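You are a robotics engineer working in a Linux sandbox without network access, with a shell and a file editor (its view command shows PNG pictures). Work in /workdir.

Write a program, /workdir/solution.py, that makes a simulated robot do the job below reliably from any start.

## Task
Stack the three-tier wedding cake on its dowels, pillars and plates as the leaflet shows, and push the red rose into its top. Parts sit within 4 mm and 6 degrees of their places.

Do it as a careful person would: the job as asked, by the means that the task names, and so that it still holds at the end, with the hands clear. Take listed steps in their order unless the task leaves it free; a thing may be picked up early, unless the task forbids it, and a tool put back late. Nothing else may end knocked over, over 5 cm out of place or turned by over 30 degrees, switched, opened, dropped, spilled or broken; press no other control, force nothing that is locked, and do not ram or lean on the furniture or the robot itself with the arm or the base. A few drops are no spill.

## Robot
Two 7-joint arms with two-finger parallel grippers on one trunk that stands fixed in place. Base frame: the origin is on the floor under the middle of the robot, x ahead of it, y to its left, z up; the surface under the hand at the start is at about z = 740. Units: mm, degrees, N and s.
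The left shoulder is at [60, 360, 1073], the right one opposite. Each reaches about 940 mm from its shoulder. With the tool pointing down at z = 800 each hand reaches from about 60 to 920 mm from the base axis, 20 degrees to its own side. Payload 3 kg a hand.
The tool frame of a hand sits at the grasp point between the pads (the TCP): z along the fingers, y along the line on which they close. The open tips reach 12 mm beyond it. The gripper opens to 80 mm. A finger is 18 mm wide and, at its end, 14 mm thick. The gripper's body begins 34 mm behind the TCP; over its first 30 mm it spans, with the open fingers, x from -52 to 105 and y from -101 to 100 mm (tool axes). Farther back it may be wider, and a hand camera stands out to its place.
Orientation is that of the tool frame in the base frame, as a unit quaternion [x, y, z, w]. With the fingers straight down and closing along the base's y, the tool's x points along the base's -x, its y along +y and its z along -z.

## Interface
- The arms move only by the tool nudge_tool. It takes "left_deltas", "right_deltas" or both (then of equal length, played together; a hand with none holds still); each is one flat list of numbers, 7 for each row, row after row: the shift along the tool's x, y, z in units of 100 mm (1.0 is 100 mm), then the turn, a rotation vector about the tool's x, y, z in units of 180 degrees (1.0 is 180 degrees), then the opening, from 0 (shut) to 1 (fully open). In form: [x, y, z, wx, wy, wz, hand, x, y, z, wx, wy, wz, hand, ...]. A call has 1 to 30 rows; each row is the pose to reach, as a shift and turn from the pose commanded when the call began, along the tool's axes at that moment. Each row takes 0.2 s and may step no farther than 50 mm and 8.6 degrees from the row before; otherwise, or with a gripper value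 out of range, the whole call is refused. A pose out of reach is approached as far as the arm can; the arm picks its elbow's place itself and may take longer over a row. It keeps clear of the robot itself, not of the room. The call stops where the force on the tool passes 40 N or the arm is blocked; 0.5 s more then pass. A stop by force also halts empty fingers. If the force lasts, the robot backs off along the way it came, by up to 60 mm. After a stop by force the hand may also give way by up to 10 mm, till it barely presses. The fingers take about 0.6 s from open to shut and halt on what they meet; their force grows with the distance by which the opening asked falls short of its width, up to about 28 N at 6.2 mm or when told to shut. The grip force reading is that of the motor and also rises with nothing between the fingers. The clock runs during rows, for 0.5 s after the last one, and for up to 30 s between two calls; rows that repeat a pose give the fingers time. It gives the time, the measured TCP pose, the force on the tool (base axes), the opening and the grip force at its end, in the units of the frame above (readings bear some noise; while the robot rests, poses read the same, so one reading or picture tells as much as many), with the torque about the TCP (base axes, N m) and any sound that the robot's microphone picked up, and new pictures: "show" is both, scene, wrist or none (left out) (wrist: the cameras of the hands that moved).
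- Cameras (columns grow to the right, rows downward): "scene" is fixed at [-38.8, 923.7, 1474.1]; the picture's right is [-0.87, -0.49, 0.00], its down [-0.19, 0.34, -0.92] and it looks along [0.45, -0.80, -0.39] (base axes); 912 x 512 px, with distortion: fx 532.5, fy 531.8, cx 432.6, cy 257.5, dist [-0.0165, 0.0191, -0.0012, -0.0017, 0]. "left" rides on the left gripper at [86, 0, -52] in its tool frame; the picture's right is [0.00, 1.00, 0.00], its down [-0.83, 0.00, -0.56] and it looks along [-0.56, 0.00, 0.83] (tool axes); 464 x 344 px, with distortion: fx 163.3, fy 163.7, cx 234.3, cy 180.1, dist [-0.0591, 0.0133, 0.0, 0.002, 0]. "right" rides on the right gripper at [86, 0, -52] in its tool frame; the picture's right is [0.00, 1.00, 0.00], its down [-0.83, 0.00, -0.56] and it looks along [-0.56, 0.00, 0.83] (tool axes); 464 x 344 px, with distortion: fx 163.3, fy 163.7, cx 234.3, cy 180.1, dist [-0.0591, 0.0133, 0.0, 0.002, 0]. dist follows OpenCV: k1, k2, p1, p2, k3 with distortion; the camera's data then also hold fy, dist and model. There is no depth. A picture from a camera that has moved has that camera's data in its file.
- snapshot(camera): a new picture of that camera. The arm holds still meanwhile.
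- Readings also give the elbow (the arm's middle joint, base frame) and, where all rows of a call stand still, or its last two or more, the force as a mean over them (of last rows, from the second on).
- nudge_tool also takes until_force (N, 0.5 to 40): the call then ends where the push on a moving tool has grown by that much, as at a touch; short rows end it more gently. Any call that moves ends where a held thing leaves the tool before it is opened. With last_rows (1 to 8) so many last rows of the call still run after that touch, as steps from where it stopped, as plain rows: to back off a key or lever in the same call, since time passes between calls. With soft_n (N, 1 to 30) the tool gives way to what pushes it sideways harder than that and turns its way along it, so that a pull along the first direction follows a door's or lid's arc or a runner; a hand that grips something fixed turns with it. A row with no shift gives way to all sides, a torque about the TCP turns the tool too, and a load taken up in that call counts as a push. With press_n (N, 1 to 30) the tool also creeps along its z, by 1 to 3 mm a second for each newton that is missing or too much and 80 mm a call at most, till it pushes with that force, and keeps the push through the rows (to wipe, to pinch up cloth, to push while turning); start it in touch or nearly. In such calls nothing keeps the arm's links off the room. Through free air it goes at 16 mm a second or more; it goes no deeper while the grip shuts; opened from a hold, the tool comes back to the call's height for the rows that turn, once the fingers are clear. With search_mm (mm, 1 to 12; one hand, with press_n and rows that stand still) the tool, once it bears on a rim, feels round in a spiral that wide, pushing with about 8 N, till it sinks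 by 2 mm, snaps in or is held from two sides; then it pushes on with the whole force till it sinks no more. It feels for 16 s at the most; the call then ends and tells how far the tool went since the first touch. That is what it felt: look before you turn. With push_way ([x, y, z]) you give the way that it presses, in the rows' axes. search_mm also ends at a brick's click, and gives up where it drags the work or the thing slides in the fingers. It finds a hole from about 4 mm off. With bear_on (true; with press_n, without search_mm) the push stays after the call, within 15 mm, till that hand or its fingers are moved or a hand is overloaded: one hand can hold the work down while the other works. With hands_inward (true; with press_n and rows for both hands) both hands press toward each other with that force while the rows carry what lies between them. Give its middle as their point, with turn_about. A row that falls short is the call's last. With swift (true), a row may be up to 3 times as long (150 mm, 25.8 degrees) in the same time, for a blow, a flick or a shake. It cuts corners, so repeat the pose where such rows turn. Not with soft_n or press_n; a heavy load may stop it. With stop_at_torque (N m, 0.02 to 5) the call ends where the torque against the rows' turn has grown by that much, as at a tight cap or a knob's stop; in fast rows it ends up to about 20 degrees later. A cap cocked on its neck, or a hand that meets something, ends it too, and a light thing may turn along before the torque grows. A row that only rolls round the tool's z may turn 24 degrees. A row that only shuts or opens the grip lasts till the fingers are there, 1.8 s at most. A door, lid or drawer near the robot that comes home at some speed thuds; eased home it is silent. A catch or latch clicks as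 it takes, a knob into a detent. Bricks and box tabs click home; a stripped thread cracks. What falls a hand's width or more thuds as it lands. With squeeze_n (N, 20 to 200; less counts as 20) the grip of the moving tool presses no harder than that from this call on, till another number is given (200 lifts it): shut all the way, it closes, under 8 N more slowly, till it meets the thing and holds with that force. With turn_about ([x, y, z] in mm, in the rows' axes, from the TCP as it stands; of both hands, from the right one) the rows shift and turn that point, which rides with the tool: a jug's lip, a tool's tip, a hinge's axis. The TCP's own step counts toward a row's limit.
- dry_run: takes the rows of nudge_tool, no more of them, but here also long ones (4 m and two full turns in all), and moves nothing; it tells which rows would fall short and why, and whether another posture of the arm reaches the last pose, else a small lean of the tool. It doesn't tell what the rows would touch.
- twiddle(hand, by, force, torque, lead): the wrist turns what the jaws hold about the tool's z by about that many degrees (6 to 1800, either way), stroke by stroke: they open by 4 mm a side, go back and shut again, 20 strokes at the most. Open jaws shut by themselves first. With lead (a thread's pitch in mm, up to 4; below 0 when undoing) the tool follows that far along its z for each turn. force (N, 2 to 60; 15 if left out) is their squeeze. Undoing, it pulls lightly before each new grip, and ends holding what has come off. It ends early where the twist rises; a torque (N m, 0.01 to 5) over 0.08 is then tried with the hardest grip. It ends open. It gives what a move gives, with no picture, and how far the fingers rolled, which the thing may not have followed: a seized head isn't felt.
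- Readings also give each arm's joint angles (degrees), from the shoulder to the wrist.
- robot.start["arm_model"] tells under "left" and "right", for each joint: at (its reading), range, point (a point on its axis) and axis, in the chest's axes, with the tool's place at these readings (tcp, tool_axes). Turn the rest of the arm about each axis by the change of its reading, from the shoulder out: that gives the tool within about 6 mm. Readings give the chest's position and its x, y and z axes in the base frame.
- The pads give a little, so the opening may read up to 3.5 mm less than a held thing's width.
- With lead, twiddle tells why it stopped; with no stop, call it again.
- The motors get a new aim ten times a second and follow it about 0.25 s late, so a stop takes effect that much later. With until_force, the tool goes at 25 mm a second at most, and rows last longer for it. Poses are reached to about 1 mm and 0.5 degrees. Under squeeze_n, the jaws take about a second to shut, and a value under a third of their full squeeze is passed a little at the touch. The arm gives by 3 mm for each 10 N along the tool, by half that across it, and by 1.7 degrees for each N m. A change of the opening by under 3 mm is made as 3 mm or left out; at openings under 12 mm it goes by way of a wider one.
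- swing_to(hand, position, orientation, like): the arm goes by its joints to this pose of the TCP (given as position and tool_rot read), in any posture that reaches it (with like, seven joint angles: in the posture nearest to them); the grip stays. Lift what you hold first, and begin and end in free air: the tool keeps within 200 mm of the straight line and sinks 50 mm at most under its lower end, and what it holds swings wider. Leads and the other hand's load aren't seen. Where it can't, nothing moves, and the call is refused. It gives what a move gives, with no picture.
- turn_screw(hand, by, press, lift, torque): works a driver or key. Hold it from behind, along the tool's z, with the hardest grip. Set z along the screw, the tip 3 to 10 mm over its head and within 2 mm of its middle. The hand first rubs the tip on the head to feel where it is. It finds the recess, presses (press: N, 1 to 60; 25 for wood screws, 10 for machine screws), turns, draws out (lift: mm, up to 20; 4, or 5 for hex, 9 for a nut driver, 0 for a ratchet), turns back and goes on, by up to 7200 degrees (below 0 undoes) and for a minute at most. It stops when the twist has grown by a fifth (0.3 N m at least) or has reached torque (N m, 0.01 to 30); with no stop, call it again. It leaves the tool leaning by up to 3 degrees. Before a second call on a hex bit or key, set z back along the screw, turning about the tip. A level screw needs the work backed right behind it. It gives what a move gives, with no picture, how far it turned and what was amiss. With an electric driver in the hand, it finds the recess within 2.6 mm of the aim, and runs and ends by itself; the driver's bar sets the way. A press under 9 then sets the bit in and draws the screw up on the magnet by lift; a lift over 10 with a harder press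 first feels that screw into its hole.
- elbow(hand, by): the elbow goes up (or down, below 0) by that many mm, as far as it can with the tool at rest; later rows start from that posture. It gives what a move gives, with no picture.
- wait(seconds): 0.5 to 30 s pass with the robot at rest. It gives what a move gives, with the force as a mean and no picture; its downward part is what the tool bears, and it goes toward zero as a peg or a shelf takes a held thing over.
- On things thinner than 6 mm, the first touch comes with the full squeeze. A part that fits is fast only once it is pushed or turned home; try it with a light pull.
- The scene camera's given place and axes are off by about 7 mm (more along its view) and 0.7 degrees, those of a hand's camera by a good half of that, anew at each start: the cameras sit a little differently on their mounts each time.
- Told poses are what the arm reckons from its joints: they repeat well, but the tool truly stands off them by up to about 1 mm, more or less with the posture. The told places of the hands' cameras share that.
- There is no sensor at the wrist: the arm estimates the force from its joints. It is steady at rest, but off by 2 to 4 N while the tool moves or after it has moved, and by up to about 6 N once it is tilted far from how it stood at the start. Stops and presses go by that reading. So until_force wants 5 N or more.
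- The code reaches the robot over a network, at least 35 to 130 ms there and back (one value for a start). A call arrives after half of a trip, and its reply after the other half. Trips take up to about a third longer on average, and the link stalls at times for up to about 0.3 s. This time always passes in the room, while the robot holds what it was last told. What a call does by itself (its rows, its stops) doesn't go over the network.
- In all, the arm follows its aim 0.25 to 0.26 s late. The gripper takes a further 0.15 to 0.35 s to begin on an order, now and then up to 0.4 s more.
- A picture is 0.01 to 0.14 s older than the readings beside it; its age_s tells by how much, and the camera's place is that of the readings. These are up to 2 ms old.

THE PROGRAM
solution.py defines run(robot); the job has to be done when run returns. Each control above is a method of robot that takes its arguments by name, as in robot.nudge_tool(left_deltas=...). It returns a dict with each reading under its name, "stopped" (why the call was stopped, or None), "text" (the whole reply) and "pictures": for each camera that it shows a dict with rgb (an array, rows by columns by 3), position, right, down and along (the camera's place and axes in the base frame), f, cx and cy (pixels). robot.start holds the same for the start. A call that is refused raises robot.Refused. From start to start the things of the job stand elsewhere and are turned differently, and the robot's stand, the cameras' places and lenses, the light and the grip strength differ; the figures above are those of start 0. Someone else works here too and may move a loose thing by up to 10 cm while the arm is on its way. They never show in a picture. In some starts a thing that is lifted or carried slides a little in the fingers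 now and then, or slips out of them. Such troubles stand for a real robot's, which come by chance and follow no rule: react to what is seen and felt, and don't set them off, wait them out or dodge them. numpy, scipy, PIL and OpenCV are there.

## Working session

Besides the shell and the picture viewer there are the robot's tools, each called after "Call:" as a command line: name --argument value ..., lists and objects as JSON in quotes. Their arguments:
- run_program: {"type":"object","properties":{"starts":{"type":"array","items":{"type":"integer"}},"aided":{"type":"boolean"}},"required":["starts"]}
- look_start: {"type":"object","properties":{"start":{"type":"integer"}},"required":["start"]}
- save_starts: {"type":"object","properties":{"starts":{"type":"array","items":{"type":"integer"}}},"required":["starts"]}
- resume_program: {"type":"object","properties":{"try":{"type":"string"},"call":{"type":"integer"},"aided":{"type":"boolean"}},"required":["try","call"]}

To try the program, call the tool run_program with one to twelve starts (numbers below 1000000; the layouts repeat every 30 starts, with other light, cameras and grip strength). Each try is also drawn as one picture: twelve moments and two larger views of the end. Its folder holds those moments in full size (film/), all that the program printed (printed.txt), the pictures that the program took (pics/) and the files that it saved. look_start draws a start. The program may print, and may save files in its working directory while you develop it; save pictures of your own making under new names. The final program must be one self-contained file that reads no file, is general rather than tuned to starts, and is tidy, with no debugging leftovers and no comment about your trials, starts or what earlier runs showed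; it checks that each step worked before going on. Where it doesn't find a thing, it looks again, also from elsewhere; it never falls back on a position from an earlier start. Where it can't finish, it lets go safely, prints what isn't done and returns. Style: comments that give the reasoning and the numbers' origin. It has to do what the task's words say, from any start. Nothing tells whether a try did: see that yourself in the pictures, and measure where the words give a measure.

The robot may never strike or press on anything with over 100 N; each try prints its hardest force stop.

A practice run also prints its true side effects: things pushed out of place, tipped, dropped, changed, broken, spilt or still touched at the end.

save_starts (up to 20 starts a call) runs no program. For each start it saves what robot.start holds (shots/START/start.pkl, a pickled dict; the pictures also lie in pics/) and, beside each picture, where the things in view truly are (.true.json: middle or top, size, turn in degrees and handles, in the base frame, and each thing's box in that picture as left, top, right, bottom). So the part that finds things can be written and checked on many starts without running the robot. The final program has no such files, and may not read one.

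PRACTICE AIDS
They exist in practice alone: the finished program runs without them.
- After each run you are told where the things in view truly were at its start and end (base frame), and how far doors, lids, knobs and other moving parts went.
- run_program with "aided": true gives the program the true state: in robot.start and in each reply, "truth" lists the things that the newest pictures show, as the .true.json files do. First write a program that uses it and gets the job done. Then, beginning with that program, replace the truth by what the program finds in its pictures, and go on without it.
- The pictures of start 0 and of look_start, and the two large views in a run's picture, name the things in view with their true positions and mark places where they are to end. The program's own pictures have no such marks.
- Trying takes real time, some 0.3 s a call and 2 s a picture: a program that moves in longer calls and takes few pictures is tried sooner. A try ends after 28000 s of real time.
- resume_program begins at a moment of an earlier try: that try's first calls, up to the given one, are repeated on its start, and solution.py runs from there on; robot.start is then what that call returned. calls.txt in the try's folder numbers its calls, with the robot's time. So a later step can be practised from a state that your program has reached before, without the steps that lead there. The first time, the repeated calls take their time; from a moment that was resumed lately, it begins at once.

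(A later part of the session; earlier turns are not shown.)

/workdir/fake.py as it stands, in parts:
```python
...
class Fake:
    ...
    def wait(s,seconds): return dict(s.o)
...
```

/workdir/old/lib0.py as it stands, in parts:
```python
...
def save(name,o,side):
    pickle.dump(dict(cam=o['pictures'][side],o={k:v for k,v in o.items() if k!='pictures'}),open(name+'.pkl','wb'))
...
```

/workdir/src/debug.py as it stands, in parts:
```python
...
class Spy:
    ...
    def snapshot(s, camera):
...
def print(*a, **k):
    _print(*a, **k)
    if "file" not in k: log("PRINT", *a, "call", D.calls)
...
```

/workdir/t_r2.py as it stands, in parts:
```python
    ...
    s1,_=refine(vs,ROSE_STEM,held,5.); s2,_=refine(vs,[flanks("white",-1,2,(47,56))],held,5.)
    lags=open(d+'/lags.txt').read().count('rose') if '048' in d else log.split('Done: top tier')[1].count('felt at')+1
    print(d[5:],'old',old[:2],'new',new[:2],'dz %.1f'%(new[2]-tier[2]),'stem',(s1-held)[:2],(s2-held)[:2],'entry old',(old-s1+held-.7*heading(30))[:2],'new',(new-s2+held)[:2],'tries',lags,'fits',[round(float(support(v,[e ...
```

```bash
cd /workdir && ls runs/051_start106/pics | grep png | tail -32 | tr '\n' ' '; echo; awk '$1>=495' runs/051_start106/calls.txt | tr '\n' ';'; echo; cat src/debug.py; cat lg.sh; cat build.sh
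```

```text
512_left.png 517_left.png 535_left.png 537_left.png 539_left.png 542_left.png 548_left.png 566_left.png 568_left.png 570_left.png 573_left.png 580_right.png 597_left.png 600_left.png 602_left.png 605_left.png 614_left.png 676_left.png 682_left.png 684_left.png 686_left.png 689_left.png 691_left.png 693_left.png 697_left.png 699_left.png 701_left.png 703_left.png 707_right.png 709_right.png 711_right.png 713_right.png 
495 712.4 s nudge_tool;496 715.9 s nudge_tool;497 716.9 s nudge_tool;498 717.0 s snapshot;499 718.0 s nudge_tool;500 719.0 s nudge_tool;501 720.4 s nudge_tool;502 721.8 s nudge_tool;503 723.1 s nudge_tool;504 724.5 s nudge_tool;505 725.9 s nudge_tool;506 727.3 s nudge_tool;507 728.7 s nudge_tool;508 730.1 s nudge_tool;509 731.5 s nudge_tool;510 732.9 s nudge_tool;511 734.3 s nudge_tool;512 735.6 s nudge_tool;513 737.2 s nudge_tool;514 738.8 s nudge_tool;515 738.9 s snapshot;516 742.2 s nudge_tool;517 742.3 s snapshot;518 744.3 s nudge_tool;519 744.4 s snapshot;520 745.6 s nudge_tool;521 746.6 s nudge_tool;522 746.7 s snapshot;523 748.3 s nudge_tool;524 749.9 s nudge_tool;525 751.3 s nudge_tool;526 755.8 s nudge_tool;527 756.8 s nudge_tool;528 760.4 s nudge_tool;529 760.5 s snapshot;530 761.7 s nudge_tool;531 762.5 s nudge_tool;532 763.4 s nudge_tool;533 764.8 s nudge_tool;534 766.2 s nudge_tool;535 767.6 s nudge_tool;536 769.0 s nudge_tool;537 770.4 s nudge_tool;538 771.8 s nudge_tool;539 773.2 s nudge_tool;540 774.5 s nudge_tool;541 775.9 s nudge_tool;542 776.7 s nudge_tool;543 778.1 s nudge_tool;544 779.7 s nudge_tool;545 779.8 s snapshot;546 782.9 s nudge_tool;547 786.2 s nudge_tool;548 786.3 s snapshot;549 788.6 s nudge_tool;550 788.7 s snapshot;551 789.9 s nudge_tool;552 790.9 s nudge_tool;553 791.0 s snapshot;554 793.4 s nudge_tool;555 795.0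 s nudge_tool;556 796.2 s nudge_tool;557 797.4 s nudge_tool;558 798.6 s nudge_tool;559 800.0 s nudge_tool;560 803.9 s nudge_tool;561 804.9 s nudge_tool;562 805.0 s snapshot;563 805.8 s nudge_tool;564 806.8 s nudge_tool;565 808.2 s nudge_tool;566 809.5 s nudge_tool;567 810.9 s nudge_tool;568 812.3 s nudge_tool;569 813.7 s nudge_tool;570 815.1 s nudge_tool;571 816.5 s nudge_tool;572 817.9 s nudge_tool;573 819.3 s nudge_tool;574 820.2 s nudge_tool;575 821.2 s nudge_tool;576 822.2 s nudge_tool;577 823.6 s nudge_tool;578 825.0 s nudge_tool;579 826.4 s nudge_tool;580 827.8 s nudge_tool;581 828.4 s nudge_tool;582 829.4 s nudge_tool;583 830.4 s nudge_tool;584 831.3 s nudge_tool;585 832.7 s nudge_tool;586 834.1 s nudge_tool;587 835.5 s nudge_tool;588 836.9 s nudge_tool;589 838.3 s nudge_tool;590 839.3 s nudge_tool;591 840.3 s nudge_tool;592 841.2 s nudge_tool;593 842.6 s nudge_tool;594 844.0 s nudge_tool;595 845.4 s nudge_tool;596 846.8 s nudge_tool;597 848.2 s nudge_tool;598 849.2 s nudge_tool;599 850.2 s nudge_tool;600 851.6 s nudge_tool;601 853.0 s nudge_tool;602 854.4 s nudge_tool;603 855.7 s nudge_tool;604 857.1 s nudge_tool;605 858.5 s nudge_tool;606 859.5 s nudge_tool;607 860.5 s nudge_tool;608 861.9 s nudge_tool;609 863.3 s nudge_tool;610 864.2 s nudge_tool;611 865.2 s nudge_tool;612 866.2 s nudge_tool;613 867.6 s nudge_tool;614 869.0 s nudge_tool;615 870.4 s nudge_tool;616 871.8 s nudge_tool;617 873.2 s nudge_tool;618 874.6 s nudge_tool;619 875.4 s nudge_tool;620 877.1 s nudge_tool;621 878.9 s nudge_tool;622 879.0 s snapshot;623 880.9 s nudge_tool;624 883.9 s nudge_tool;625 885.1 s nudge_tool;626 886.5 s nudge_tool;627 888.3 s nudge_tool;628 888.4 s snapshot;629 890.2 s nudge_tool;630 890.3 s snapshot;631 892.3 s nudge_tool;632 892.4 s snapshot;633 894.6 s nudge_tool;634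 894.6 s snapshot;635 896.8 s nudge_tool;636 896.9 s snapshot;637 899.0 s nudge_tool;638 899.3 s snapshot;639 902.6 s nudge_tool;640 903.5 s elbow;641 905.9 s nudge_tool;642 906.0 s snapshot;643 907.9 s nudge_tool;644 907.9 s snapshot;645 911.3 s nudge_tool;646 911.4 s snapshot;647 916.3 s nudge_tool;648 916.4 s snapshot;649 920.1 s nudge_tool;650 921.0 s elbow;651 923.4 s nudge_tool;652 923.5 s snapshot;653 925.4 s nudge_tool;654 925.4 s snapshot;655 928.1 s nudge_tool;656 928.2 s snapshot;657 933.0 s nudge_tool;658 933.1 s snapshot;659 936.5 s nudge_tool;


# ===== development harness =====
import pickle, sys, time, copy, traceback
np.set_printoptions(suppress=True, precision=1, linewidth=220)
A = np.array
class D: grip0 = 0; n = 0; clock = 0; truth = None; calls = 0; job = None; last = None
def log(*a):
    with open("log.txt", "a") as f: print("%.0f" % D.clock, *a, file=f)
def caller(k=2):
    f = sys._getframe(k); names = []
    while f and len(names) < 4:
        if f.f_code.co_name not in ("look", "<listcomp>", "wrapped", "<lambda>", "<genexpr>"): names.append(f.f_code.co_name)
        f = f.f_back
    return names
def true_near(p, r=45):
    ts = [t for t in D.truth or [] if apart(A(t["centre"]), p) < r and abs(t["foot_top_z"][1] - p[2]) < 25]
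    ts.sort(key=lambda t: apart(A(t["centre"]), p) + abs(t["foot_top_z"][1] - p[2]))
    return ts and "T[%s %s y%.0f t%d z%s]" % (ts[0]["name"], A(ts[0]["centre"][:2]), ts[0]["yaw"], ts[0]["tilt"], A(ts[0]["foot_top_z"])) or ""
class Spy:
    def __init__(s, robot): s.robot, s.start, s.Refused = robot, robot.start, robot.Refused
    def __getattr__(s, k):
        D.calls += k in ("wait", "elbow"); return getattr(s.robot, k)
    def nudge_tool(s, **k):
        D.calls += 1; o = s.robot.nudge_tool(**k); D.clock = o["clock"]; D.last = o
        for key in o:
            if "sound" in key or "heard" in key: log("  SOUND", caller(4)[:3], o[key])
        if o["stopped"]: log("  stop", caller(4)[:3], o["stopped"][:90], o["left_contact_force"], o["right_contact_force"])
        return o
    def snapshot(s, camera):
        D.calls += 1; o = s.robot.snapshot(camera=camera); D.truth = o.get("truth"); D.n += 1
        if camera != "scene":
            h = D.job.left if camera == "left" else D.job.right
            for g in D.job.hands:
                if g.load and D.truth:
                    top = g.p + g.load.kind.grip * UP
                    ts = [t for t in D.truth if apart(A(t["centre"]), top) < 15 and abs(t["foot_top_z"][1] - top[2]) < 25]
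                    if ts: log("    held", ts[0]["name"], "off", A([*ts[0]["centre"][:2], ts[0]["foot_top_z"][1]]) - top, "tilt", ts[0]["tilt"])
            name = "v%03d_%s" % (D.n, caller(3)[0])
            pickle.dump(dict(cam=o["pictures"][camera], o={camera + "_position": h.p, "mount": h.mount, "truth": D.truth, "gap": h.gap, "other": (D.job.other(h).p, D.job.other(h).R)}), open(name + ".pkl", "wb"))
        return o
_refine = refine
def refine(views, edges, near, *a, **k):
    p, fit = _refine(views, edges, near, *a, **k)
    log("  v%d" % D.n, caller()[0], p, "d", p - near, "fit %.2f" % fit, true_near(p + edges[0].at * (caller()[0] == "confirm") - UP * min(0, edges[0].drops.min()) * (caller()[0] == "confirm")))
    return p, fit
_send = send
def send(paths, **k):
    r = _send(paths, **k)
    if r and "fell short" in r:
        log("  SHORT", caller()[:4], [(h.p, h.p - p[-1][0], round(angle_between(h.R, p[-1][1]), 1), q(h)) for h, p in paths.items()], D.last["text"][:300].split("clock")[0])
    return r
_calibrate = calibrate
def calibrate(hand, views, tiers):
    ok = _calibrate(hand, views, tiers); log("calib", hand.side, ok, hand.mount, [(t.place, round(t.yaw, 1)) for t in tiers]); return ok
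def spy(name, show):
    f = getattr(Job, name)
    def wrapped(self, *a, **k):
        r = f(self, *a, **k); s = show(self, r, *a)
        if s: log(s)
        return r
    setattr(Job, name, wrapped)
def q(h): return A(D.last[h.side + "_joint angles"]).round().astype(int)
spy("plan", lambda s, r, *a: "plan %s %s %s lean %d yaws %.0f %.0f call %d" % (r[0].kind.name, r[0].place, r[1].side, *r[2:], D.calls))
spy("pick", lambda s, r, h, *a: setattr(D, "grip0", h.grip) or "  picked gap %.1f F %.1f q %s" % (h.gap, h.squeeze, q(h)))
spy("carry", lambda s, r, h, *a: "  carried %s gap %.1f F %.1f q %s" % (h.p, h.gap, h.squeeze, q(h)))
spy("feel_down", lambda s, r, h, z: not r and "  felt at %s lag %.1f goal %.1f" % (h.p, h.p[2] - h.aim[0][2], z))
spy("lower", lambda s, r, h, z: not r and "  lower stopped at %s goal %.1f" % (h.p, z))
spy("press_home", lambda s, r, h, p: "  pressed home " + p.kind.name)
spy("release", lambda s, r, h: abs(h.grip - D.grip0) > 0.01 and "  grip was %.1f" % h.grip)
spy("peg_yaw", lambda s, r, *a: "  v%d pegs %.1f fit %.2f %s" % (D.n, *r, true_near(a[2] + 30 * UP)))
spy("spot", lambda s, r, k, *a: "spot %s missing %d %s" % (k.name, s.missing(k), [p.place[:2].round().tolist() for p in s.parts if p.kind is k]))
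def qlog(name):
    f = getattr(Job, name)
    def wrapped(self, hand, *a):
        r = f(self, hand, *a)
        if D.last:
            with open("joints.txt", "a") as o: _print(D.calls, name, caller()[0], hand.side, hand.p.round(), q(hand), file=o)
        return r
    setattr(Job, name, wrapped)
qlog("park"); qlog("look")
spy("sight_stem", lambda s, r, h: "  rose entry %s" % r)
_st = Job.straighten
def straighten(self, hand):
    R = hand.aim[1]; _st(self, hand)
    log("  v%d straightened by %.1f" % (D.n, np.degrees(Rotation.from_matrix(R.T @ hand.aim[1]).as_rotvec()[1])), "watcher", self.other(hand).p)
Job.straighten = straighten
_fd = Job.feel_down
def feel_down(self, hand, z):
    lags, att = [hand.p[2] - hand.aim[0][2]], hand.attempt
    def attempt(*a, **k):
        r = att(*a, **k); lags.append(hand.p[2] - hand.aim[0][2]); return r
    hand.attempt = attempt
    try: return _fd(self, hand, z)
    finally:
        del hand.attempt
        with open("lags.txt", "a") as f: _print(hand.load.kind.name, hand.side, A(lags), file=f)
Job.feel_down = feel_down
_print = print
def print(*a, **k):
    _print(*a, **k)
    if "file" not in k: log("PRINT", *a, "call", D.calls)
def save_state(job, name):
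    st = dict(axis=job.axis, mat=job.mat, fixtures=job.fixtures, far=job.far, mounts=[h.mount for h in job.hands], calls=D.calls,
              parts=[(p.kind.name, p.place, p.yaw, p.loose, {i: k.name for i, k in p.filled.items()}) for p in job.parts])
    pickle.dump(st, open("state_%s.pkl" % name.replace(" ", "_"), "wb"))
def load_state(job, st):
    K = {k.name: k for k in LOOSE_KINDS + [BOTTOM_TIER, MIDDLE_TIER]}
    job.mat, job.fixtures, job.far = st["mat"], [f for f in st["fixtures"] if f[3] < 1000], st.get("far", 914)
    job.axis = st.get("axis", A([795., 50, 842]))
    for h, m in zip(job.hands, st["mounts"]): h.mount = m; h.opening = min(80, h.gap)
    for n, place, yaw, loose, filled in st["parts"]:
        p = Part(K[n], place, yaw); p.loose = loose; p.filled = {i: K[k] for i, k in filled.items()}; job.parts.append(p)
        if K[n].holes: job.tiers[n] = p
_Jinit = Job.__init__
def _init(self, robot):
    _Jinit(self, robot); D.job = self
    if STATE: load_state(self, STATE)
Job.__init__ = _init
_steps = Job.steps
def _dsteps(self):
    st = (CUSTOM(self) if CUSTOM else _steps(self))[FIRST:LAST]
    def wrap_step(name, f):
        def g(*a):
            try: f(*a)
            except Exception as e:
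                if not isinstance(e, (GiveUp, Setback)): log(traceback.format_exc())
                raise
            save_state(self, name)
        return g
    return [(n, wrap_step(n, f), *a) for n, f, *a in st]
Job.steps = _dsteps
_run = run
STATE = CUSTOM = FIRST = LAST = None
def run(robot):
    if STATE:
        robot.start = {**robot.start, **robot.wait(seconds=0.5)}; D.calls = STATE["calls"] + 1
    t = time.process_time()
    try: _run(Spy(robot))
    except Exception: log(traceback.format_exc()); _print(traceback.format_exc()[-600:])
    log("end cpu %.0f calls %d pics %d" % (time.process_time() - t, D.calls, D.n))
#!/bin/bash
grep -v '^[0-9]* spot' runs/$1*/log.txt | sed 's/np.float64//g; s/array//g; s/ T\[bottom.*//; s/ cake / /; s/separator //; s/the force on the tool changed by as much as was asked;[a-z ]*/FORCE /; s/; the commanded pose is now the//'"; s/'play', //; s/'attempt', //; s/stopped in //" | cut -c1-190
#!/bin/bash
# build.sh            -> final program;  build.sh dev [extra.py] -> with harness
cd /workdir; cat src/1_motion.py src/2_vision.py src/3_job.py > solution.py
if [ "$1" = dev ]; then cat src/debug.py $2 >> solution.py; fi
python3 -m py_compile solution.py && wc -l solution.py
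```

```bash
cd /workdir && python - <<'E'
from PIL import Image, ImageDraw
names=['566_left','573_left','580_right','597_left','614_left','676_left']
W=Image.new('RGB',(464*3*3//2,344*2*3//2))
for i,n in enumerate(names):
    im=Image.open(f'runs/051_start106/pics/{n}.png').convert('RGB').resize((696,516),Image.LANCZOS)
    ImageDraw.Draw(im).text((5,5),n,fill=(255,255,0))
    W.paste(im,((i%3)*696,(i//3)*516))
W.save('m106.png')
im=Image.open('runs/051_start106/pics/580_right.png').convert('RGB')
print(im.size)
E
cat runs/051_start106/pics/580_right.json
```

```text
(464, 344)
{"position": [581.6, -163.7, 1043.9], "right": [-0.7085, 0.7057, -0.0008], "down": [0.3009, 0.3031, 0.9042], "along": [0.6384, 0.6404, -0.4271], "f": 163.3, "cx": 234.3, "cy": 180.1, "fy": 163.7, "dist": [-0.0591, 0.0133, 0.0, 0.002, 0], "model": "radial", "age_s": 0.014}
```

View /workdir/m106.png

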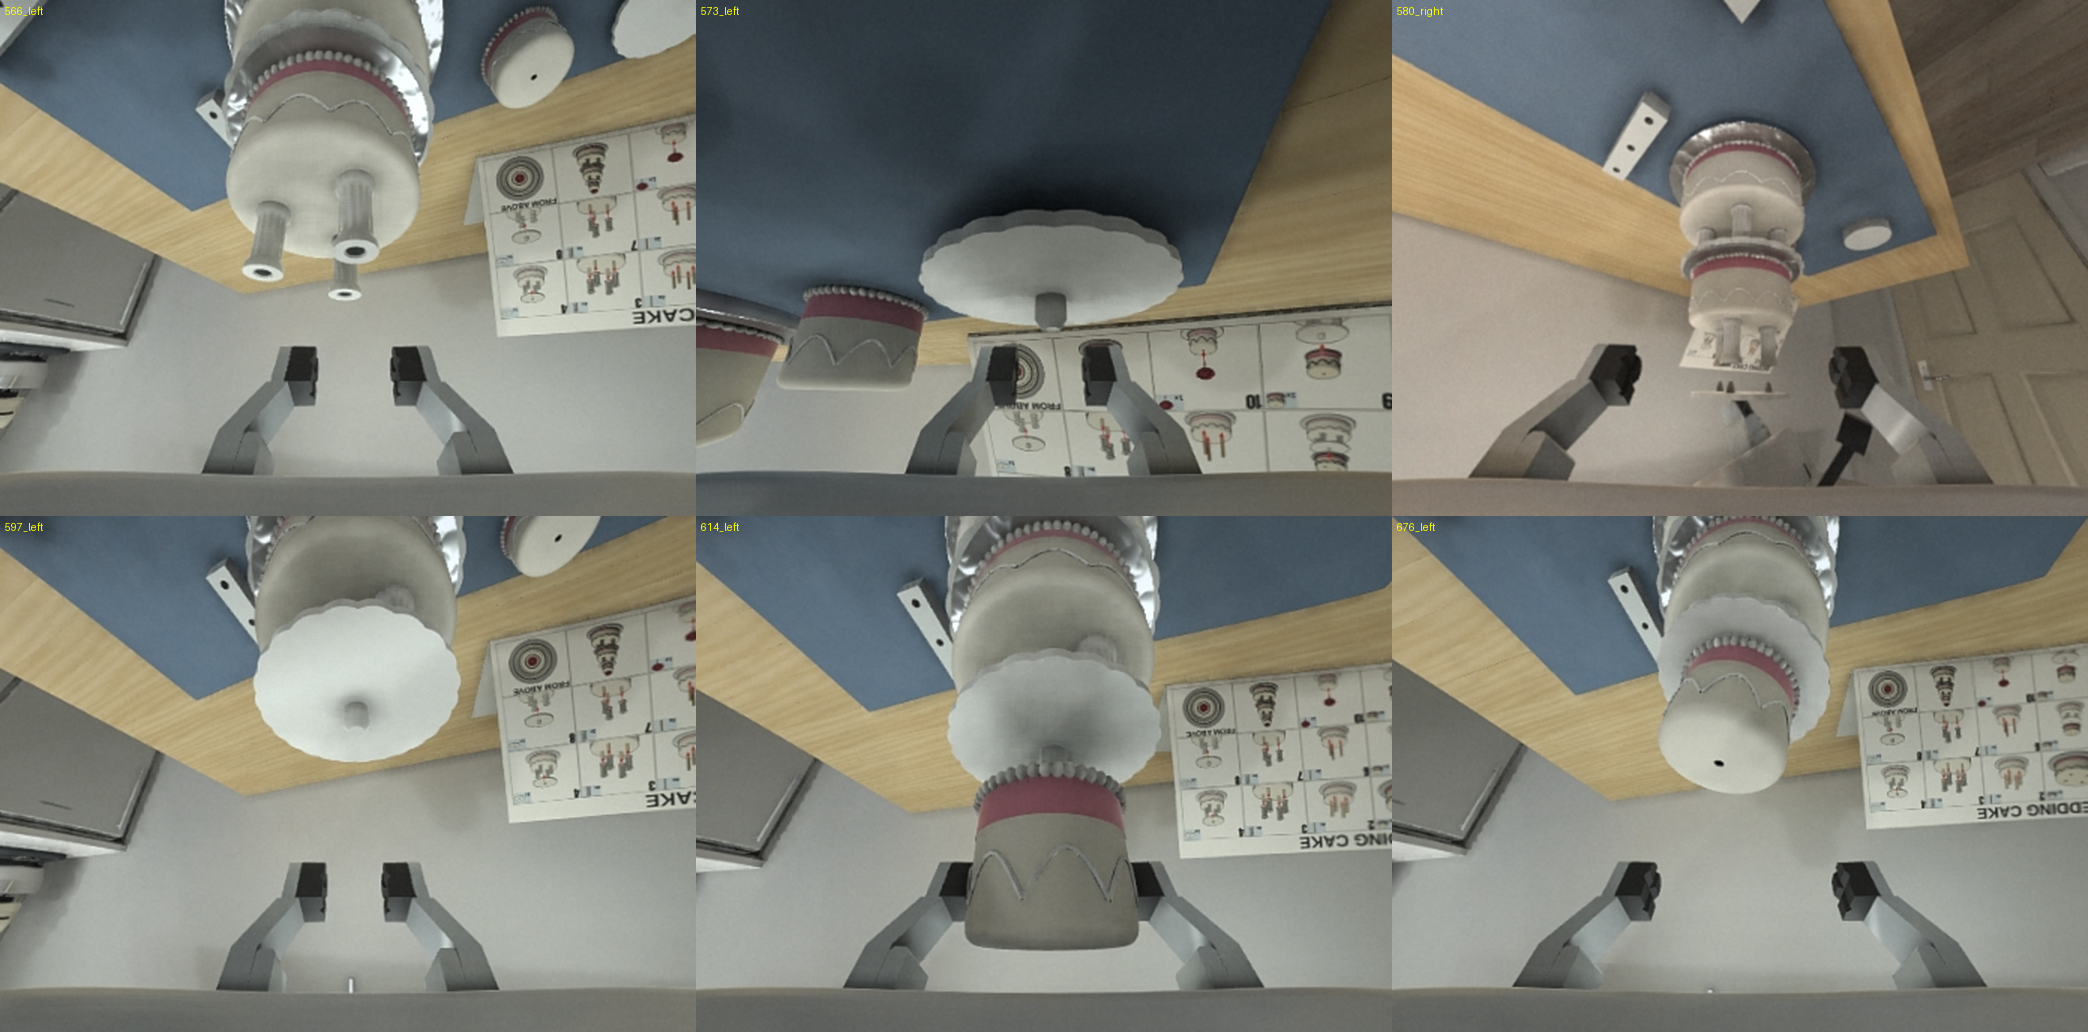

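```bash
cd /workdir && cp solution.py final_051.py && mkdir -p src_051 && cp src/*.py src_051/ && cat > solution.py <<'E'
def run(robot):
    for cam in ("left", "right"):
        o = robot.snapshot(camera=cam)
        for t in o.get("truth") or []:
            if t["foot_top_z"][1] > 960: print(cam, t["name"], t["centre"], t["yaw"], t["tilt"], t["foot_top_z"])
    o = robot.wait(seconds=0.5)
    print({k: o[k] for k in o if k.startswith("left_") and "joint" not in k})
E
python - <<'E'
from PIL import Image
im=Image.open('/workdir/runs/051_start106/pics/580_right.png').convert('RGB').crop((180,195,290,290)).resize((1100,950),Image.BICUBIC)
im.save('/workdir/z580.png')
E
```

```text
(no output)
```

View /workdir/z580.png

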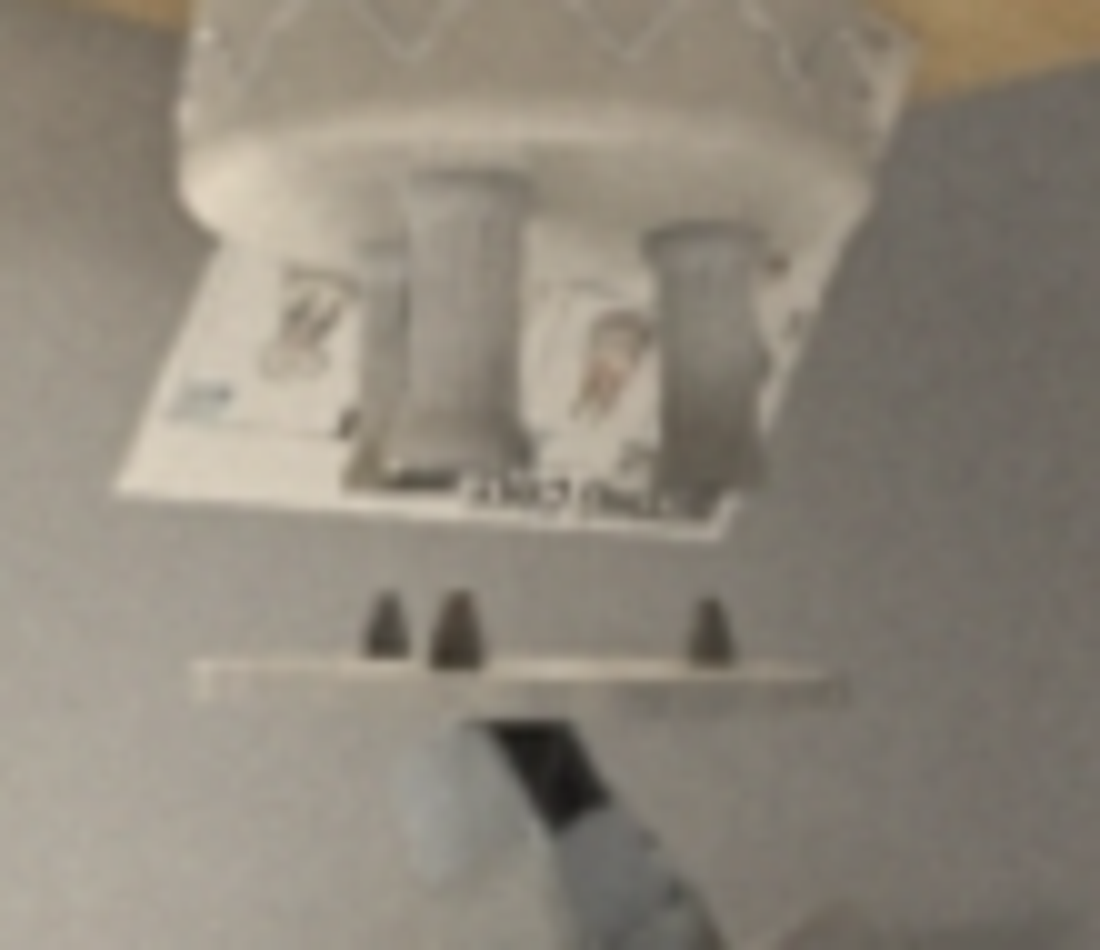

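Call:
resume_program --try "051_start106" --call 529 --aided true

```text
start 106: the program ran to its end; ended at 762 s after 3 calls; force stops 0; side effects: small separator is still touched; picture: runs/052_start106/film.png
truly, at the start (base frame, mm): bottom cake tier middle [795.0, 50.0, 796.0], turned -90.0 degrees; long cake dowel middle [630.0, -115.0, 814.0], turned -90.0 degrees; long cake pillar middle [697.0, -115.0, 780.0], turned -90.0 degrees; long cake dowel middle [630.0, -163.0, 814.0], turned -90.0 degrees; long cake pillar middle [697.0, -177.0, 780.0], turned -90.0 degrees; long cake dowel middle [630.0, -211.0, 814.0], turned -90.0 degrees; long cake pillar middle [697.0, -239.0, 780.0], turned -90.0 degrees; long cake dowel middle [630.0, -259.0, 814.0], turned -90.0 degrees; long cake pillar middle [697.0, -301.0, 780.0], turned -90.0 degrees; large separator plate middle [830.0, -255.0, 765.0], turned -90.0 degrees; middle cake tier middle [700.0, 320.0, 808.0], turned -90.0 degrees; short cake dowel middle [780.0, -115.0, 797.0], turned -90.0 degrees; short cake pillar middle [630.0, 110.0, 772.0], turned -90.0 degrees; short cake dowel middle [830.0, -115.0, 797.0], turned -90.0 degrees; short cake pillar middle [630.0, 50.0, 772.0], turned -90.0 degrees; short cake dowel middle [880.0, -115.0, 797.0], turned -90.0 degrees
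truly, at the end (base frame, mm): bottom cake tier middle [795.0, 50.0, 796.0], turned -90.0 degrees; long cake pillar middle [832.0, 14.0, 872.0], turned -90.0 degrees; long cake pillar middle [832.0, 88.0, 872.0], turned -75.0 degrees; long cake pillar middle [759.0, 14.0, 872.0], turned -68.0 degrees; long cake pillar middle [758.0, 88.0, 872.0], turned -91.0 degrees; large separator plate middle [795.0, 51.0, 906.0], turned -90.0 degrees; middle cake tier middle [795.0, 50.0, 943.0], turned -89.0 degrees; short cake pillar middle [828.0, 51.0, 1001.0], turned -90.0 degrees; short cake pillar middle [778.0, 21.0, 1001.0], turned -81.0 degrees; short cake pillar middle [777.0, 79.0, 1001.0], turned -83.0 degrees; small separator plate middle [794.0, 49.0, 1057.0], turned -90.0 degrees; top cake tier middle [865.0, 240.0, 777.0], turned -90.0 degrees; large red sugar rose middle [631.0, -314.0, 783.0], turned -90.0 degrees; wedding cake board middle [755.0, 50.0, 758.0], turned -90.0 degrees
left middle cake tier [795.0, 50.0, 943.0] -89.0 0 [907.0, 979.0]
left short cake dowel [829.0, 51.0, 966.0] -75.0 1 [923.0, 1009.0]
left short cake pillar [828.0, 51.0, 1001.0] -90.0 0 [979.0, 1024.0]
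left short cake dowel [777.0, 79.0, 966.0] -99.0 0 [923.0, 1009.0]
left short cake pillar [778.0, 21.0, 1001.0] -81.0 0 [979.0, 1024.0]
left short cake dowel [779.0, 21.0, 966.0] -96.0 0 [923.0, 1009.0]
right middle cake tier [795.0, 50.0, 943.0] -89.0 0 [907.0, 979.0]
right short cake dowel [829.0, 51.0, 966.0] -75.0 1 [923.0, 1009.0]
right short cake pillar [828.0, 51.0, 1001.0] -90.0 0 [979.0, 1024.0]
right short cake dowel [777.0, 79.0, 966.0] -99.0 0 [923.0, 1009.0]
right short cake pillar [778.0, 21.0, 1001.0] -81.0 0 [979.0, 1024.0]
right short cake dowel [779.0, 21.0, 966.0] -96.0 0 [923.0, 1009.0]
{'left_position': [794.5, 49.6, 1073.1], 'left_tool_rot': [0.187, 0.948, -0.049, 0.254], 'left_contact_force': [1.1, 0.0, -0.8], 'left_mean force': [1.06, -0.07, -0.77], 'left_moment': [0.07, 0.2, 0.16], 'left_finger_gap': 12.6, 'left_grasp_force': 34.3, 'left_elbow': [276.1, 265.1, 1299.1]}
```

Call:
resume_program --try "051_start106" --call 545 --aided true

```text
start 106: the program ran to its end; ended at 781 s after 3 calls; force stops 0; side effects: none; picture: runs/053_start106/film.png
truly, at the start (base frame, mm): bottom cake tier middle [795.0, 50.0, 796.0], turned -90.0 degrees; long cake dowel middle [630.0, -115.0, 814.0], turned -90.0 degrees; long cake pillar middle [697.0, -115.0, 780.0], turned -90.0 degrees; long cake dowel middle [630.0, -163.0, 814.0], turned -90.0 degrees; long cake pillar middle [697.0, -177.0, 780.0], turned -90.0 degrees; long cake dowel middle [630.0, -211.0, 814.0], turned -90.0 degrees; long cake pillar middle [697.0, -239.0, 780.0], turned -90.0 degrees; long cake dowel middle [630.0, -259.0, 814.0], turned -90.0 degrees; long cake pillar middle [697.0, -301.0, 780.0], turned -90.0 degrees; large separator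 plate middle [830.0, -255.0, 765.0], turned -90.0 degrees; middle cake tier middle [700.0, 320.0, 808.0], turned -90.0 degrees; short cake dowel middle [780.0, -115.0, 797.0], turned -90.0 degrees; short cake pillar middle [630.0, 110.0, 772.0], turned -90.0 degrees; short cake dowel middle [830.0, -115.0, 797.0], turned -90.0 degrees; short cake pillar middle [630.0, 50.0, 772.0], turned -90.0 degrees; short cake dowel middle [880.0, -115.0, 797.0], turned -90.0 degrees
truly, at the end (base frame, mm): bottom cake tier middle [795.0, 50.0, 796.0], turned -90.0 degrees; long cake pillar middle [832.0, 14.0, 872.0], turned -90.0 degrees; long cake pillar middle [832.0, 88.0, 872.0], turned -75.0 degrees; long cake pillar middle [759.0, 14.0, 872.0], turned -68.0 degrees; long cake pillar middle [758.0, 88.0, 872.0], turned -91.0 degrees; large separator plate middle [795.0, 51.0, 906.0], turned -90.0 degrees; middle cake tier middle [795.0, 50.0, 943.0], turned -89.0 degrees; short cake pillar middle [828.0, 51.0, 1001.0], turned -90.0 degrees; short cake pillar middle [778.0, 21.0, 1001.0], turned -81.0 degrees; short cake pillar middle [777.0, 79.0, 1001.0], turned -83.0 degrees; small separator plate middle [794.0, 50.0, 1028.0], turned -89.0 degrees; top cake tier middle [865.0, 240.0, 777.0], turned -90.0 degrees; large red sugar rose middle [631.0, -314.0, 783.0], turned -90.0 degrees; wedding cake board middle [755.0, 50.0, 758.0], turned -90.0 degrees
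left middle cake tier [795.0, 50.0, 943.0] -89.0 0 [907.0, 979.0]
left short cake pillar [828.0, 51.0, 1001.0] -90.0 0 [979.0, 1024.0]
left short cake pillar [778.0, 21.0, 1001.0] -81.0 0 [979.0, 1024.0]
left short cake pillar [777.0, 79.0, 1001.0] -83.0 0 [979.0, 1024.0]
left small separator plate [794.0, 50.0, 1028.0] -89.0 0 [1013.0, 1043.0]
right middle cake tier [795.0, 50.0, 943.0] -89.0 0 [907.0, 979.0]
right short cake pillar [828.0, 51.0, 1001.0] -90.0 0 [979.0, 1024.0]
right short cake pillar [778.0, 21.0, 1001.0] -81.0 0 [979.0, 1024.0]
right short cake pillar [777.0, 79.0, 1001.0] -83.0 0 [979.0, 1024.0]
right small separator plate [794.0, 50.0, 1028.0] -89.0 0 [1013.0, 1043.0]
{'left_position': [794.9, 49.5, 1122.1], 'left_tool_rot': [0.183, 0.948, -0.048, 0.254], 'left_contact_force': [0.2, 1.0, -1.0], 'left_mean force': [0.15, 0.96, -1.08], 'left_moment': [-0.17, -0.17, 0.03], 'left_finger_gap': 23.8, 'left_grasp_force': 0.1, 'left_elbow': [269.1, 268.1, 1306.1]}
```

```bash
cd /workdir && cat > solution.py <<'E'
def run(robot):
    o = robot.start
    print({k: o[k] for k in o if k.startswith("left_") and "joint" not in k and "elbow" not in k})
    seen = set()
    for cam in ("left", "right", "scene"):
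        o = robot.snapshot(camera=cam)
        for t in o.get("truth") or []:
            if t["foot_top_z"][1] > 1015 and t["name"] not in seen:
                print(cam, t["name"], t["centre"], t["yaw"], t["tilt"], t["foot_top_z"]); seen.add(t["name"])
E
```

```text
(no output)
```

Call:
resume_program --try "051_start106" --call 562 --aided true

```text
start 106: the program ran to its end; ended at 805 s after 3 calls; force stops 0; side effects: top tier is still touched; picture: runs/054_start106/film.png
truly, at the start (base frame, mm): bottom cake tier middle [795.0, 50.0, 796.0], turned -90.0 degrees; long cake dowel middle [630.0, -115.0, 814.0], turned -90.0 degrees; long cake pillar middle [697.0, -115.0, 780.0], turned -90.0 degrees; long cake dowel middle [630.0, -163.0, 814.0], turned -90.0 degrees; long cake pillar middle [697.0, -177.0, 780.0], turned -90.0 degrees; long cake dowel middle [630.0, -211.0, 814.0], turned -90.0 degrees; long cake pillar middle [697.0, -239.0, 780.0], turned -90.0 degrees; long cake dowel middle [630.0, -259.0, 814.0], turned -90.0 degrees; long cake pillar middle [697.0, -301.0, 780.0], turned -90.0 degrees; large separator plate middle [830.0, -255.0, 765.0], turned -90.0 degrees; middle cake tier middle [700.0, 320.0, 808.0], turned -90.0 degrees; short cake dowel middle [780.0, -115.0, 797.0], turned -90.0 degrees; short cake pillar middle [630.0, 110.0, 772.0], turned -90.0 degrees; short cake dowel middle [830.0, -115.0, 797.0], turned -90.0 degrees; short cake pillar middle [630.0, 50.0, 772.0], turned -90.0 degrees; short cake dowel middle [880.0, -115.0, 797.0], turned -90.0 degrees
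truly, at the end (base frame, mm): bottom cake tier middle [795.0, 50.0, 796.0], turned -90.0 degrees; long cake pillar middle [832.0, 14.0, 872.0], turned -90.0 degrees; long cake pillar middle [832.0, 88.0, 872.0], turned -75.0 degrees; long cake pillar middle [759.0, 14.0, 872.0], turned -68.0 degrees; long cake pillar middle [758.0, 88.0, 872.0], turned -91.0 degrees; large separator plate middle [795.0, 51.0, 906.0], turned -90.0 degrees; middle cake tier middle [795.0, 50.0, 943.0], turned -89.0 degrees; short cake pillar middle [828.0, 51.0, 1001.0], turned -90.0 degrees; short cake pillar middle [778.0, 21.0, 1001.0], turned -81.0 degrees; short cake pillar middle [777.0, 79.0, 1001.0], turned -83.0 degrees; small separator plate middle [794.0, 50.0, 1028.0], turned -89.0 degrees; top cake tier middle [794.0, 49.0, 1088.0], turned -90.0 degrees; large red sugar rose middle [631.0, -314.0, 783.0], turned -90.0 degrees; wedding cake board middle [755.0, 50.0, 758.0], turned -90.0 degrees
{'left_position': [794.3, 49.5, 1098.9], 'left_tool_rot': [0.125, 0.968, -0.03, 0.216], 'left_contact_force': [0.7, 0.2, -0.5], 'left_moment': [-0.01, 0.18, 0.15], 'left_finger_gap': 61.2, 'left_grasp_force': 2.3}
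left short cake pillar [828.0, 51.0, 1001.0] -90.0 0 [979.0, 1024.0]
left small separator plate [794.0, 50.0, 1028.0] -89.0 0 [1013.0, 1043.0]
left top cake tier [794.0, 49.0, 1088.0] -90.0 1 [1060.0, 1116.0]
```

Call:
resume_program --try "051_start106" --call 573 --aided true

```text
start 106: the program ran to its end; ended at 820 s after 3 calls; force stops 0; side effects: top tier is still touched; picture: runs/055_start106/film.png
truly, at the start (base frame, mm): bottom cake tier middle [795.0, 50.0, 796.0], turned -90.0 degrees; long cake dowel middle [630.0, -115.0, 814.0], turned -90.0 degrees; long cake pillar middle [697.0, -115.0, 780.0], turned -90.0 degrees; long cake dowel middle [630.0, -163.0, 814.0], turned -90.0 degrees; long cake pillar middle [697.0, -177.0, 780.0], turned -90.0 degrees; long cake dowel middle [630.0, -211.0, 814.0], turned -90.0 degrees; long cake pillar middle [697.0, -239.0, 780.0], turned -90.0 degrees; long cake dowel middle [630.0, -259.0, 814.0], turned -90.0 degrees; long cake pillar middle [697.0, -301.0, 780.0], turned -90.0 degrees; large separator plate middle [830.0, -255.0, 765.0], turned -90.0 degrees; middle cake tier middle [700.0, 320.0, 808.0], turned -90.0 degrees; short cake dowel middle [780.0, -115.0, 797.0], turned -90.0 degrees; short cake pillar middle [630.0, 110.0, 772.0], turned -90.0 degrees; short cake dowel middle [830.0, -115.0, 797.0], turned -90.0 degrees; short cake pillar middle [630.0, 50.0, 772.0], turned -90.0 degrees; short cake dowel middle [880.0, -115.0, 797.0], turned -90.0 degrees
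truly, at the end (base frame, mm): bottom cake tier middle [795.0, 50.0, 796.0], turned -90.0 degrees; long cake pillar middle [832.0, 14.0, 872.0], turned -90.0 degrees; long cake pillar middle [832.0, 88.0, 872.0], turned -75.0 degrees; long cake pillar middle [759.0, 14.0, 872.0], turned -68.0 degrees; long cake pillar middle [758.0, 88.0, 872.0], turned -91.0 degrees; large separator plate middle [795.0, 51.0, 906.0], turned -90.0 degrees; middle cake tier middle [795.0, 50.0, 943.0], turned -89.0 degrees; short cake pillar middle [828.0, 51.0, 1001.0], turned -90.0 degrees; short cake pillar middle [778.0, 21.0, 1001.0], turned -81.0 degrees; short cake pillar middle [777.0, 79.0, 1001.0], turned -83.0 degrees; small separator plate middle [794.0, 50.0, 1028.0], turned -89.0 degrees; top cake tier middle [794.0, 50.0, 1064.0], turned -90.0 degrees; large red sugar rose middle [631.0, -314.0, 783.0], turned -90.0 degrees; wedding cake board middle [755.0, 50.0, 758.0], turned -90.0 degrees
{'left_position': [794.4, 50.4, 1074.8], 'left_tool_rot': [0.131, 0.968, -0.027, 0.214], 'left_contact_force': [0.3, 0.2, 2.4], 'left_mean force': [0.25, 0.12, 2.17], 'left_moment': [-0.05, -0.07, 0.04], 'left_finger_gap': 61.2, 'left_grasp_force': 1.6}
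left short cake pillar [828.0, 51.0, 1001.0] -90.0 0 [979.0, 1024.0]
left small separator plate [794.0, 50.0, 1028.0] -89.0 0 [1013.0, 1043.0]
left top cake tier [794.0, 50.0, 1064.0] -90.0 0 [1037.0, 1092.0]
```

Call:
resume_program --try "051_start106" --call 576 --aided true

```text
start 106: the program ran to its end; ended at 823 s after 3 calls; force stops 0; side effects: top tier is still touched; picture: runs/056_start106/film.png
truly, at the start (base frame, mm): bottom cake tier middle [795.0, 50.0, 796.0], turned -90.0 degrees; long cake dowel middle [630.0, -115.0, 814.0], turned -90.0 degrees; long cake pillar middle [697.0, -115.0, 780.0], turned -90.0 degrees; long cake dowel middle [630.0, -163.0, 814.0], turned -90.0 degrees; long cake pillar middle [697.0, -177.0, 780.0], turned -90.0 degrees; long cake dowel middle [630.0, -211.0, 814.0], turned -90.0 degrees; long cake pillar middle [697.0, -239.0, 780.0], turned -90.0 degrees; long cake dowel middle [630.0, -259.0, 814.0], turned -90.0 degrees; long cake pillar middle [697.0, -301.0, 780.0], turned -90.0 degrees; large separator plate middle [830.0, -255.0, 765.0], turned -90.0 degrees; middle cake tier middle [700.0, 320.0, 808.0], turned -90.0 degrees; short cake dowel middle [780.0, -115.0, 797.0], turned -90.0 degrees; short cake pillar middle [630.0, 110.0, 772.0], turned -90.0 degrees; short cake dowel middle [830.0, -115.0, 797.0], turned -90.0 degrees; short cake pillar middle [630.0, 50.0, 772.0], turned -90.0 degrees; short cake dowel middle [880.0, -115.0, 797.0], turned -90.0 degrees
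truly, at the end (base frame, mm): bottom cake tier middle [795.0, 50.0, 796.0], turned -90.0 degrees; long cake pillar middle [832.0, 14.0, 872.0], turned -90.0 degrees; long cake pillar middle [832.0, 88.0, 872.0], turned -75.0 degrees; long cake pillar middle [759.0, 14.0, 872.0], turned -68.0 degrees; long cake pillar middle [758.0, 88.0, 872.0], turned -91.0 degrees; large separator plate middle [795.0, 51.0, 906.0], turned -90.0 degrees; middle cake tier middle [795.0, 50.0, 943.0], turned -89.0 degrees; short cake pillar middle [828.0, 51.0, 1001.0], turned -90.0 degrees; short cake pillar middle [778.0, 21.0, 1001.0], turned -81.0 degrees; short cake pillar middle [777.0, 79.0, 1001.0], turned -83.0 degrees; small separator plate middle [794.0, 50.0, 1028.0], turned -89.0 degrees; top cake tier middle [796.0, 49.0, 1076.0], turned -90.0 degrees; large red sugar rose middle [631.0, -314.0, 783.0], turned -90.0 degrees; wedding cake board middle [755.0, 50.0, 758.0], turned -90.0 degrees
{'left_position': [796.2, 49.2, 1085.9], 'left_tool_rot': [0.125, 0.968, -0.03, 0.216], 'left_contact_force': [0.2, 0.4, -1.6], 'left_moment': [0.07, 0.03, 0.07], 'left_finger_gap': 61.2, 'left_grasp_force': 2.0}
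left short cake pillar [828.0, 51.0, 1001.0] -90.0 0 [979.0, 1024.0]
left small separator plate [794.0, 50.0, 1028.0] -89.0 0 [1013.0, 1043.0]
left top cake tier [796.0, 48.0, 1076.0] -90.0 1 [1048.0, 1104.0]
```

```bash
cd /workdir && grep -H "top tier" runs/0{4,5}*/lags.txt | sed 's#runs/##; s#/lags.txt##' | cut -c1-150 | tail -50
```

```text
048_start52:top tier left [ 0.4  0.1  0.2  0.3  0.1  0.3 -0.1  0.2  0.6  1.   1. ]
048_start53:top tier left [ 0.  -0.1  0.5  0.  -0.6 -0.3  0.2  0.6  0.9  1.4]
048_start53:top tier left [0.1 0.5 0.6 0.4 1.8]
048_start53:top tier left [ 0.1 -0.2 -0.7  0.7  0.9  1.1  0.9]
048_start54:top tier left [-0.4  0.2 -0.4 -0.3 -0.5  0.   0.1  0.6  0.8  1.2  1. ]
048_start55:top tier left [0.  0.5 0.1 0.5 0.3 0.1 0.1 0.9 1.  0.8]
050_start56:top tier left [ 0.8  0.4  0.1  0.1 -0.1  0.7  0.4  0.3  1.4  0.7  0.9]
050_start57:top tier left [ 0.2 -0.4 -0.2 -0.  -0.  -0.   0.1 -0.3  1.   0.9  0.8]
050_start58:top tier left [ 0.3  0.2 -0.2 -0.   0.1 -0.   0.3  0.2  0.7  0.8  1. ]
050_start59:top tier left [0.3 0.2 0.3 0.4 0.2 0.6 0.5 0.5 0.8 1.3 0.7 1. ]
050_start60:top tier left [-0.2 -0.3 -0.6 -0.5 -0.6 -0.4 -0.2 -0.7  0.1 -0.1  1. ]
050_start60:top tier left [-0.   0.4  0.8  0.3 -0.   0.9  1.6]
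050_start61:top tier left [ 0.2  0.1 -0.5 -0.1  0.1 -0.1  0.1  0.2  0.6  1.2  1.6]
050_start61:top tier left [0.2 0.6 0.9 0.4 2.2]
050_start61:top tier left [-0.7 -0.1  0.3  1.1  1.3  1.   0.8]
050_start62:top tier left [ 0.1 -0.3 -0.  -0.2 -0.6 -0.3 -0.   0.5  0.8  0.1  0.3]
050_start63:top tier left [-0.3 -0.3 -0.4 -0.3  0.  -0.7 -0.6 -0.3  0.9  0.8  0.7]
```

```bash
cd /workdir && for d in runs/051_start1*; do python - "$d" <<'E'
import sys
d=sys.argv[1]
L=[l.split() for l in open(d+'/calls.txt')]
sn=[int(l[0]) for l in L if l[3]=='snapshot']
print(d[-3:], len(L), [b-a for a,b in zip(sn,sn[1:])][-14:])
E
done; awk '$1>=500' runs/051_start109/calls.txt | grep -v nudge | tr '\n' ';'
```

```text
100 597 [3, 7, 16, 3, 2, 3, 9, 16, 3, 2, 3, 7, 1, 17]
101 597 [3, 7, 15, 3, 2, 3, 9, 16, 3, 2, 3, 7, 1, 17]
102 600 [3, 7, 16, 3, 2, 3, 9, 15, 3, 2, 3, 7, 1, 18]
103 615 [3, 7, 16, 3, 2, 3, 9, 23, 3, 2, 3, 7, 1, 16]
104 627 [3, 7, 16, 3, 2, 3, 9, 38, 3, 2, 3, 7, 1, 17]
105 601 [3, 7, 16, 3, 2, 3, 9, 15, 3, 2, 3, 7, 1, 17]
106 659 [6, 2, 2, 2, 2, 2, 4, 2, 2, 2, 4, 2, 2, 2]
107 646 [3, 7, 16, 3, 2, 3, 9, 59, 3, 2, 3, 7, 1, 17]
108 627 [7, 3, 16, 3, 2, 3, 9, 16, 3, 2, 3, 7, 1, 17]
109 632 [3, 2, 3, 13, 2, 3, 8, 31, 3, 2, 3, 7, 1, 17]
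110 614 [3, 7, 15, 3, 2, 3, 9, 16, 3, 2, 3, 7, 1, 17]
111 596 [3, 7, 16, 3, 2, 3, 9, 15, 3, 2, 3, 7, 1, 17]
502 704.8 s snapshot;504 707.8 s snapshot;506 709.9 s snapshot;509 712.0 s snapshot;516 725.5 s snapshot;532 744.2 s snapshot;535 750.8 s snapshot;537 753.3 s snapshot;540 755.4 s snapshot;553 775.5 s snapshot;555 778.0 s snapshot;558 780.2 s snapshot;566 792.9 s snapshot;597 830.5 s snapshot;600 837.0 s snapshot;602 839.1 s snapshot;605 841.3 s snapshot;612 855.5 s snapshot;613 855.5 s snapshot;630 876.9 s snapshot;
```

```bash
cd /workdir && grep -v "nudge_tool$\|snapshot$" runs/051_start109/calls.txt | head; cat runs/051_start109/printed.txt; ls runs/051_start109/pics | grep png | tr '\n' ' ' | cut -c1-2200; ls x*.py | tail -5; cat $(ls -t x*.py | head -1) | cut -c1-300 | head -40
```

```text
3 4.6 s elbow
13 20.1 s elbow
Done: survey of the table
Done: long dowels
Done: long pillars
Done: large plate
Done: middle tier
Done: short dowels
Done: short pillars
Done: small plate
Setback: stopped in row 4 (left hand): the held thing left the tool; the commanded pose is now the measured one
Done: top tier
Done: rose
000_left.png 000_right.png 000_scene.png 006_left.png 008_left.png 010_left.png 013_left.png 018_right.png 020_right.png 022_right.png 025_right.png 029_left.png 033_left.png 040_left.png 061_left.png 064_left.png 067_left.png 075_left.png 095_left.png 098_left.png 101_left.png 108_left.png 128_left.png 132_right.png 135_right.png 142_right.png 161_right.png 165_left.png 167_left.png 170_left.png 177_left.png 195_left.png 199_right.png 201_right.png 204_right.png 211_right.png 229_right.png 231_right.png 234_right.png 237_right.png 243_right.png 262_right.png 264_right.png 266_right.png 269_right.png 276_right.png 294_right.png 296_right.png 298_right.png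 301_right.png 309_left.png 326_right.png 332_left.png 334_left.png 340_right.png 345_left.png 364_left.png 365_right.png 376_right.png 379_right.png 385_right.png 402_right.png 404_right.png 408_right.png 414_right.png 431_right.png 433_right.png 436_right.png 441_right.png 459_right.png 462_left.png 464_left.png 467_left.png 474_left.png 490_left.png 492_left.png 494_left.png 496_left.png 503_left.png 520_left.png 522_left.png 524_left.png 528_left.png 534_left.png 551_left.png 553_left.png 556_left.png 559_left.png 566_right.png 582_left.png 586_left.png 588_left.png 591_left.png 604_left.png 606_left.png 609_left.png 618_left.png 650_left.png 653_right.png 655_right.png 658_right.png 665_left.png 666_right.png 684_right.png 
x5.py
x6.py
x7.py
x8.py
x9.py
STATE = pickle.load(open('/workdir/runs/048_start55/state_top_tier.pkl', 'rb'))
def exp(job):
    global FEEL
    rose = job.placed(ROSE)
    for k in range(2):
        job.around(job.right, rose.place); job.tour(job.left); job.tour(job.right)
    FEEL = [(4, 0), (-4, 0), (0, 4)] + FEEL
    job.persist(job.fit_rose)
def CUSTOM(job): return [("exp", exp, job)]
```

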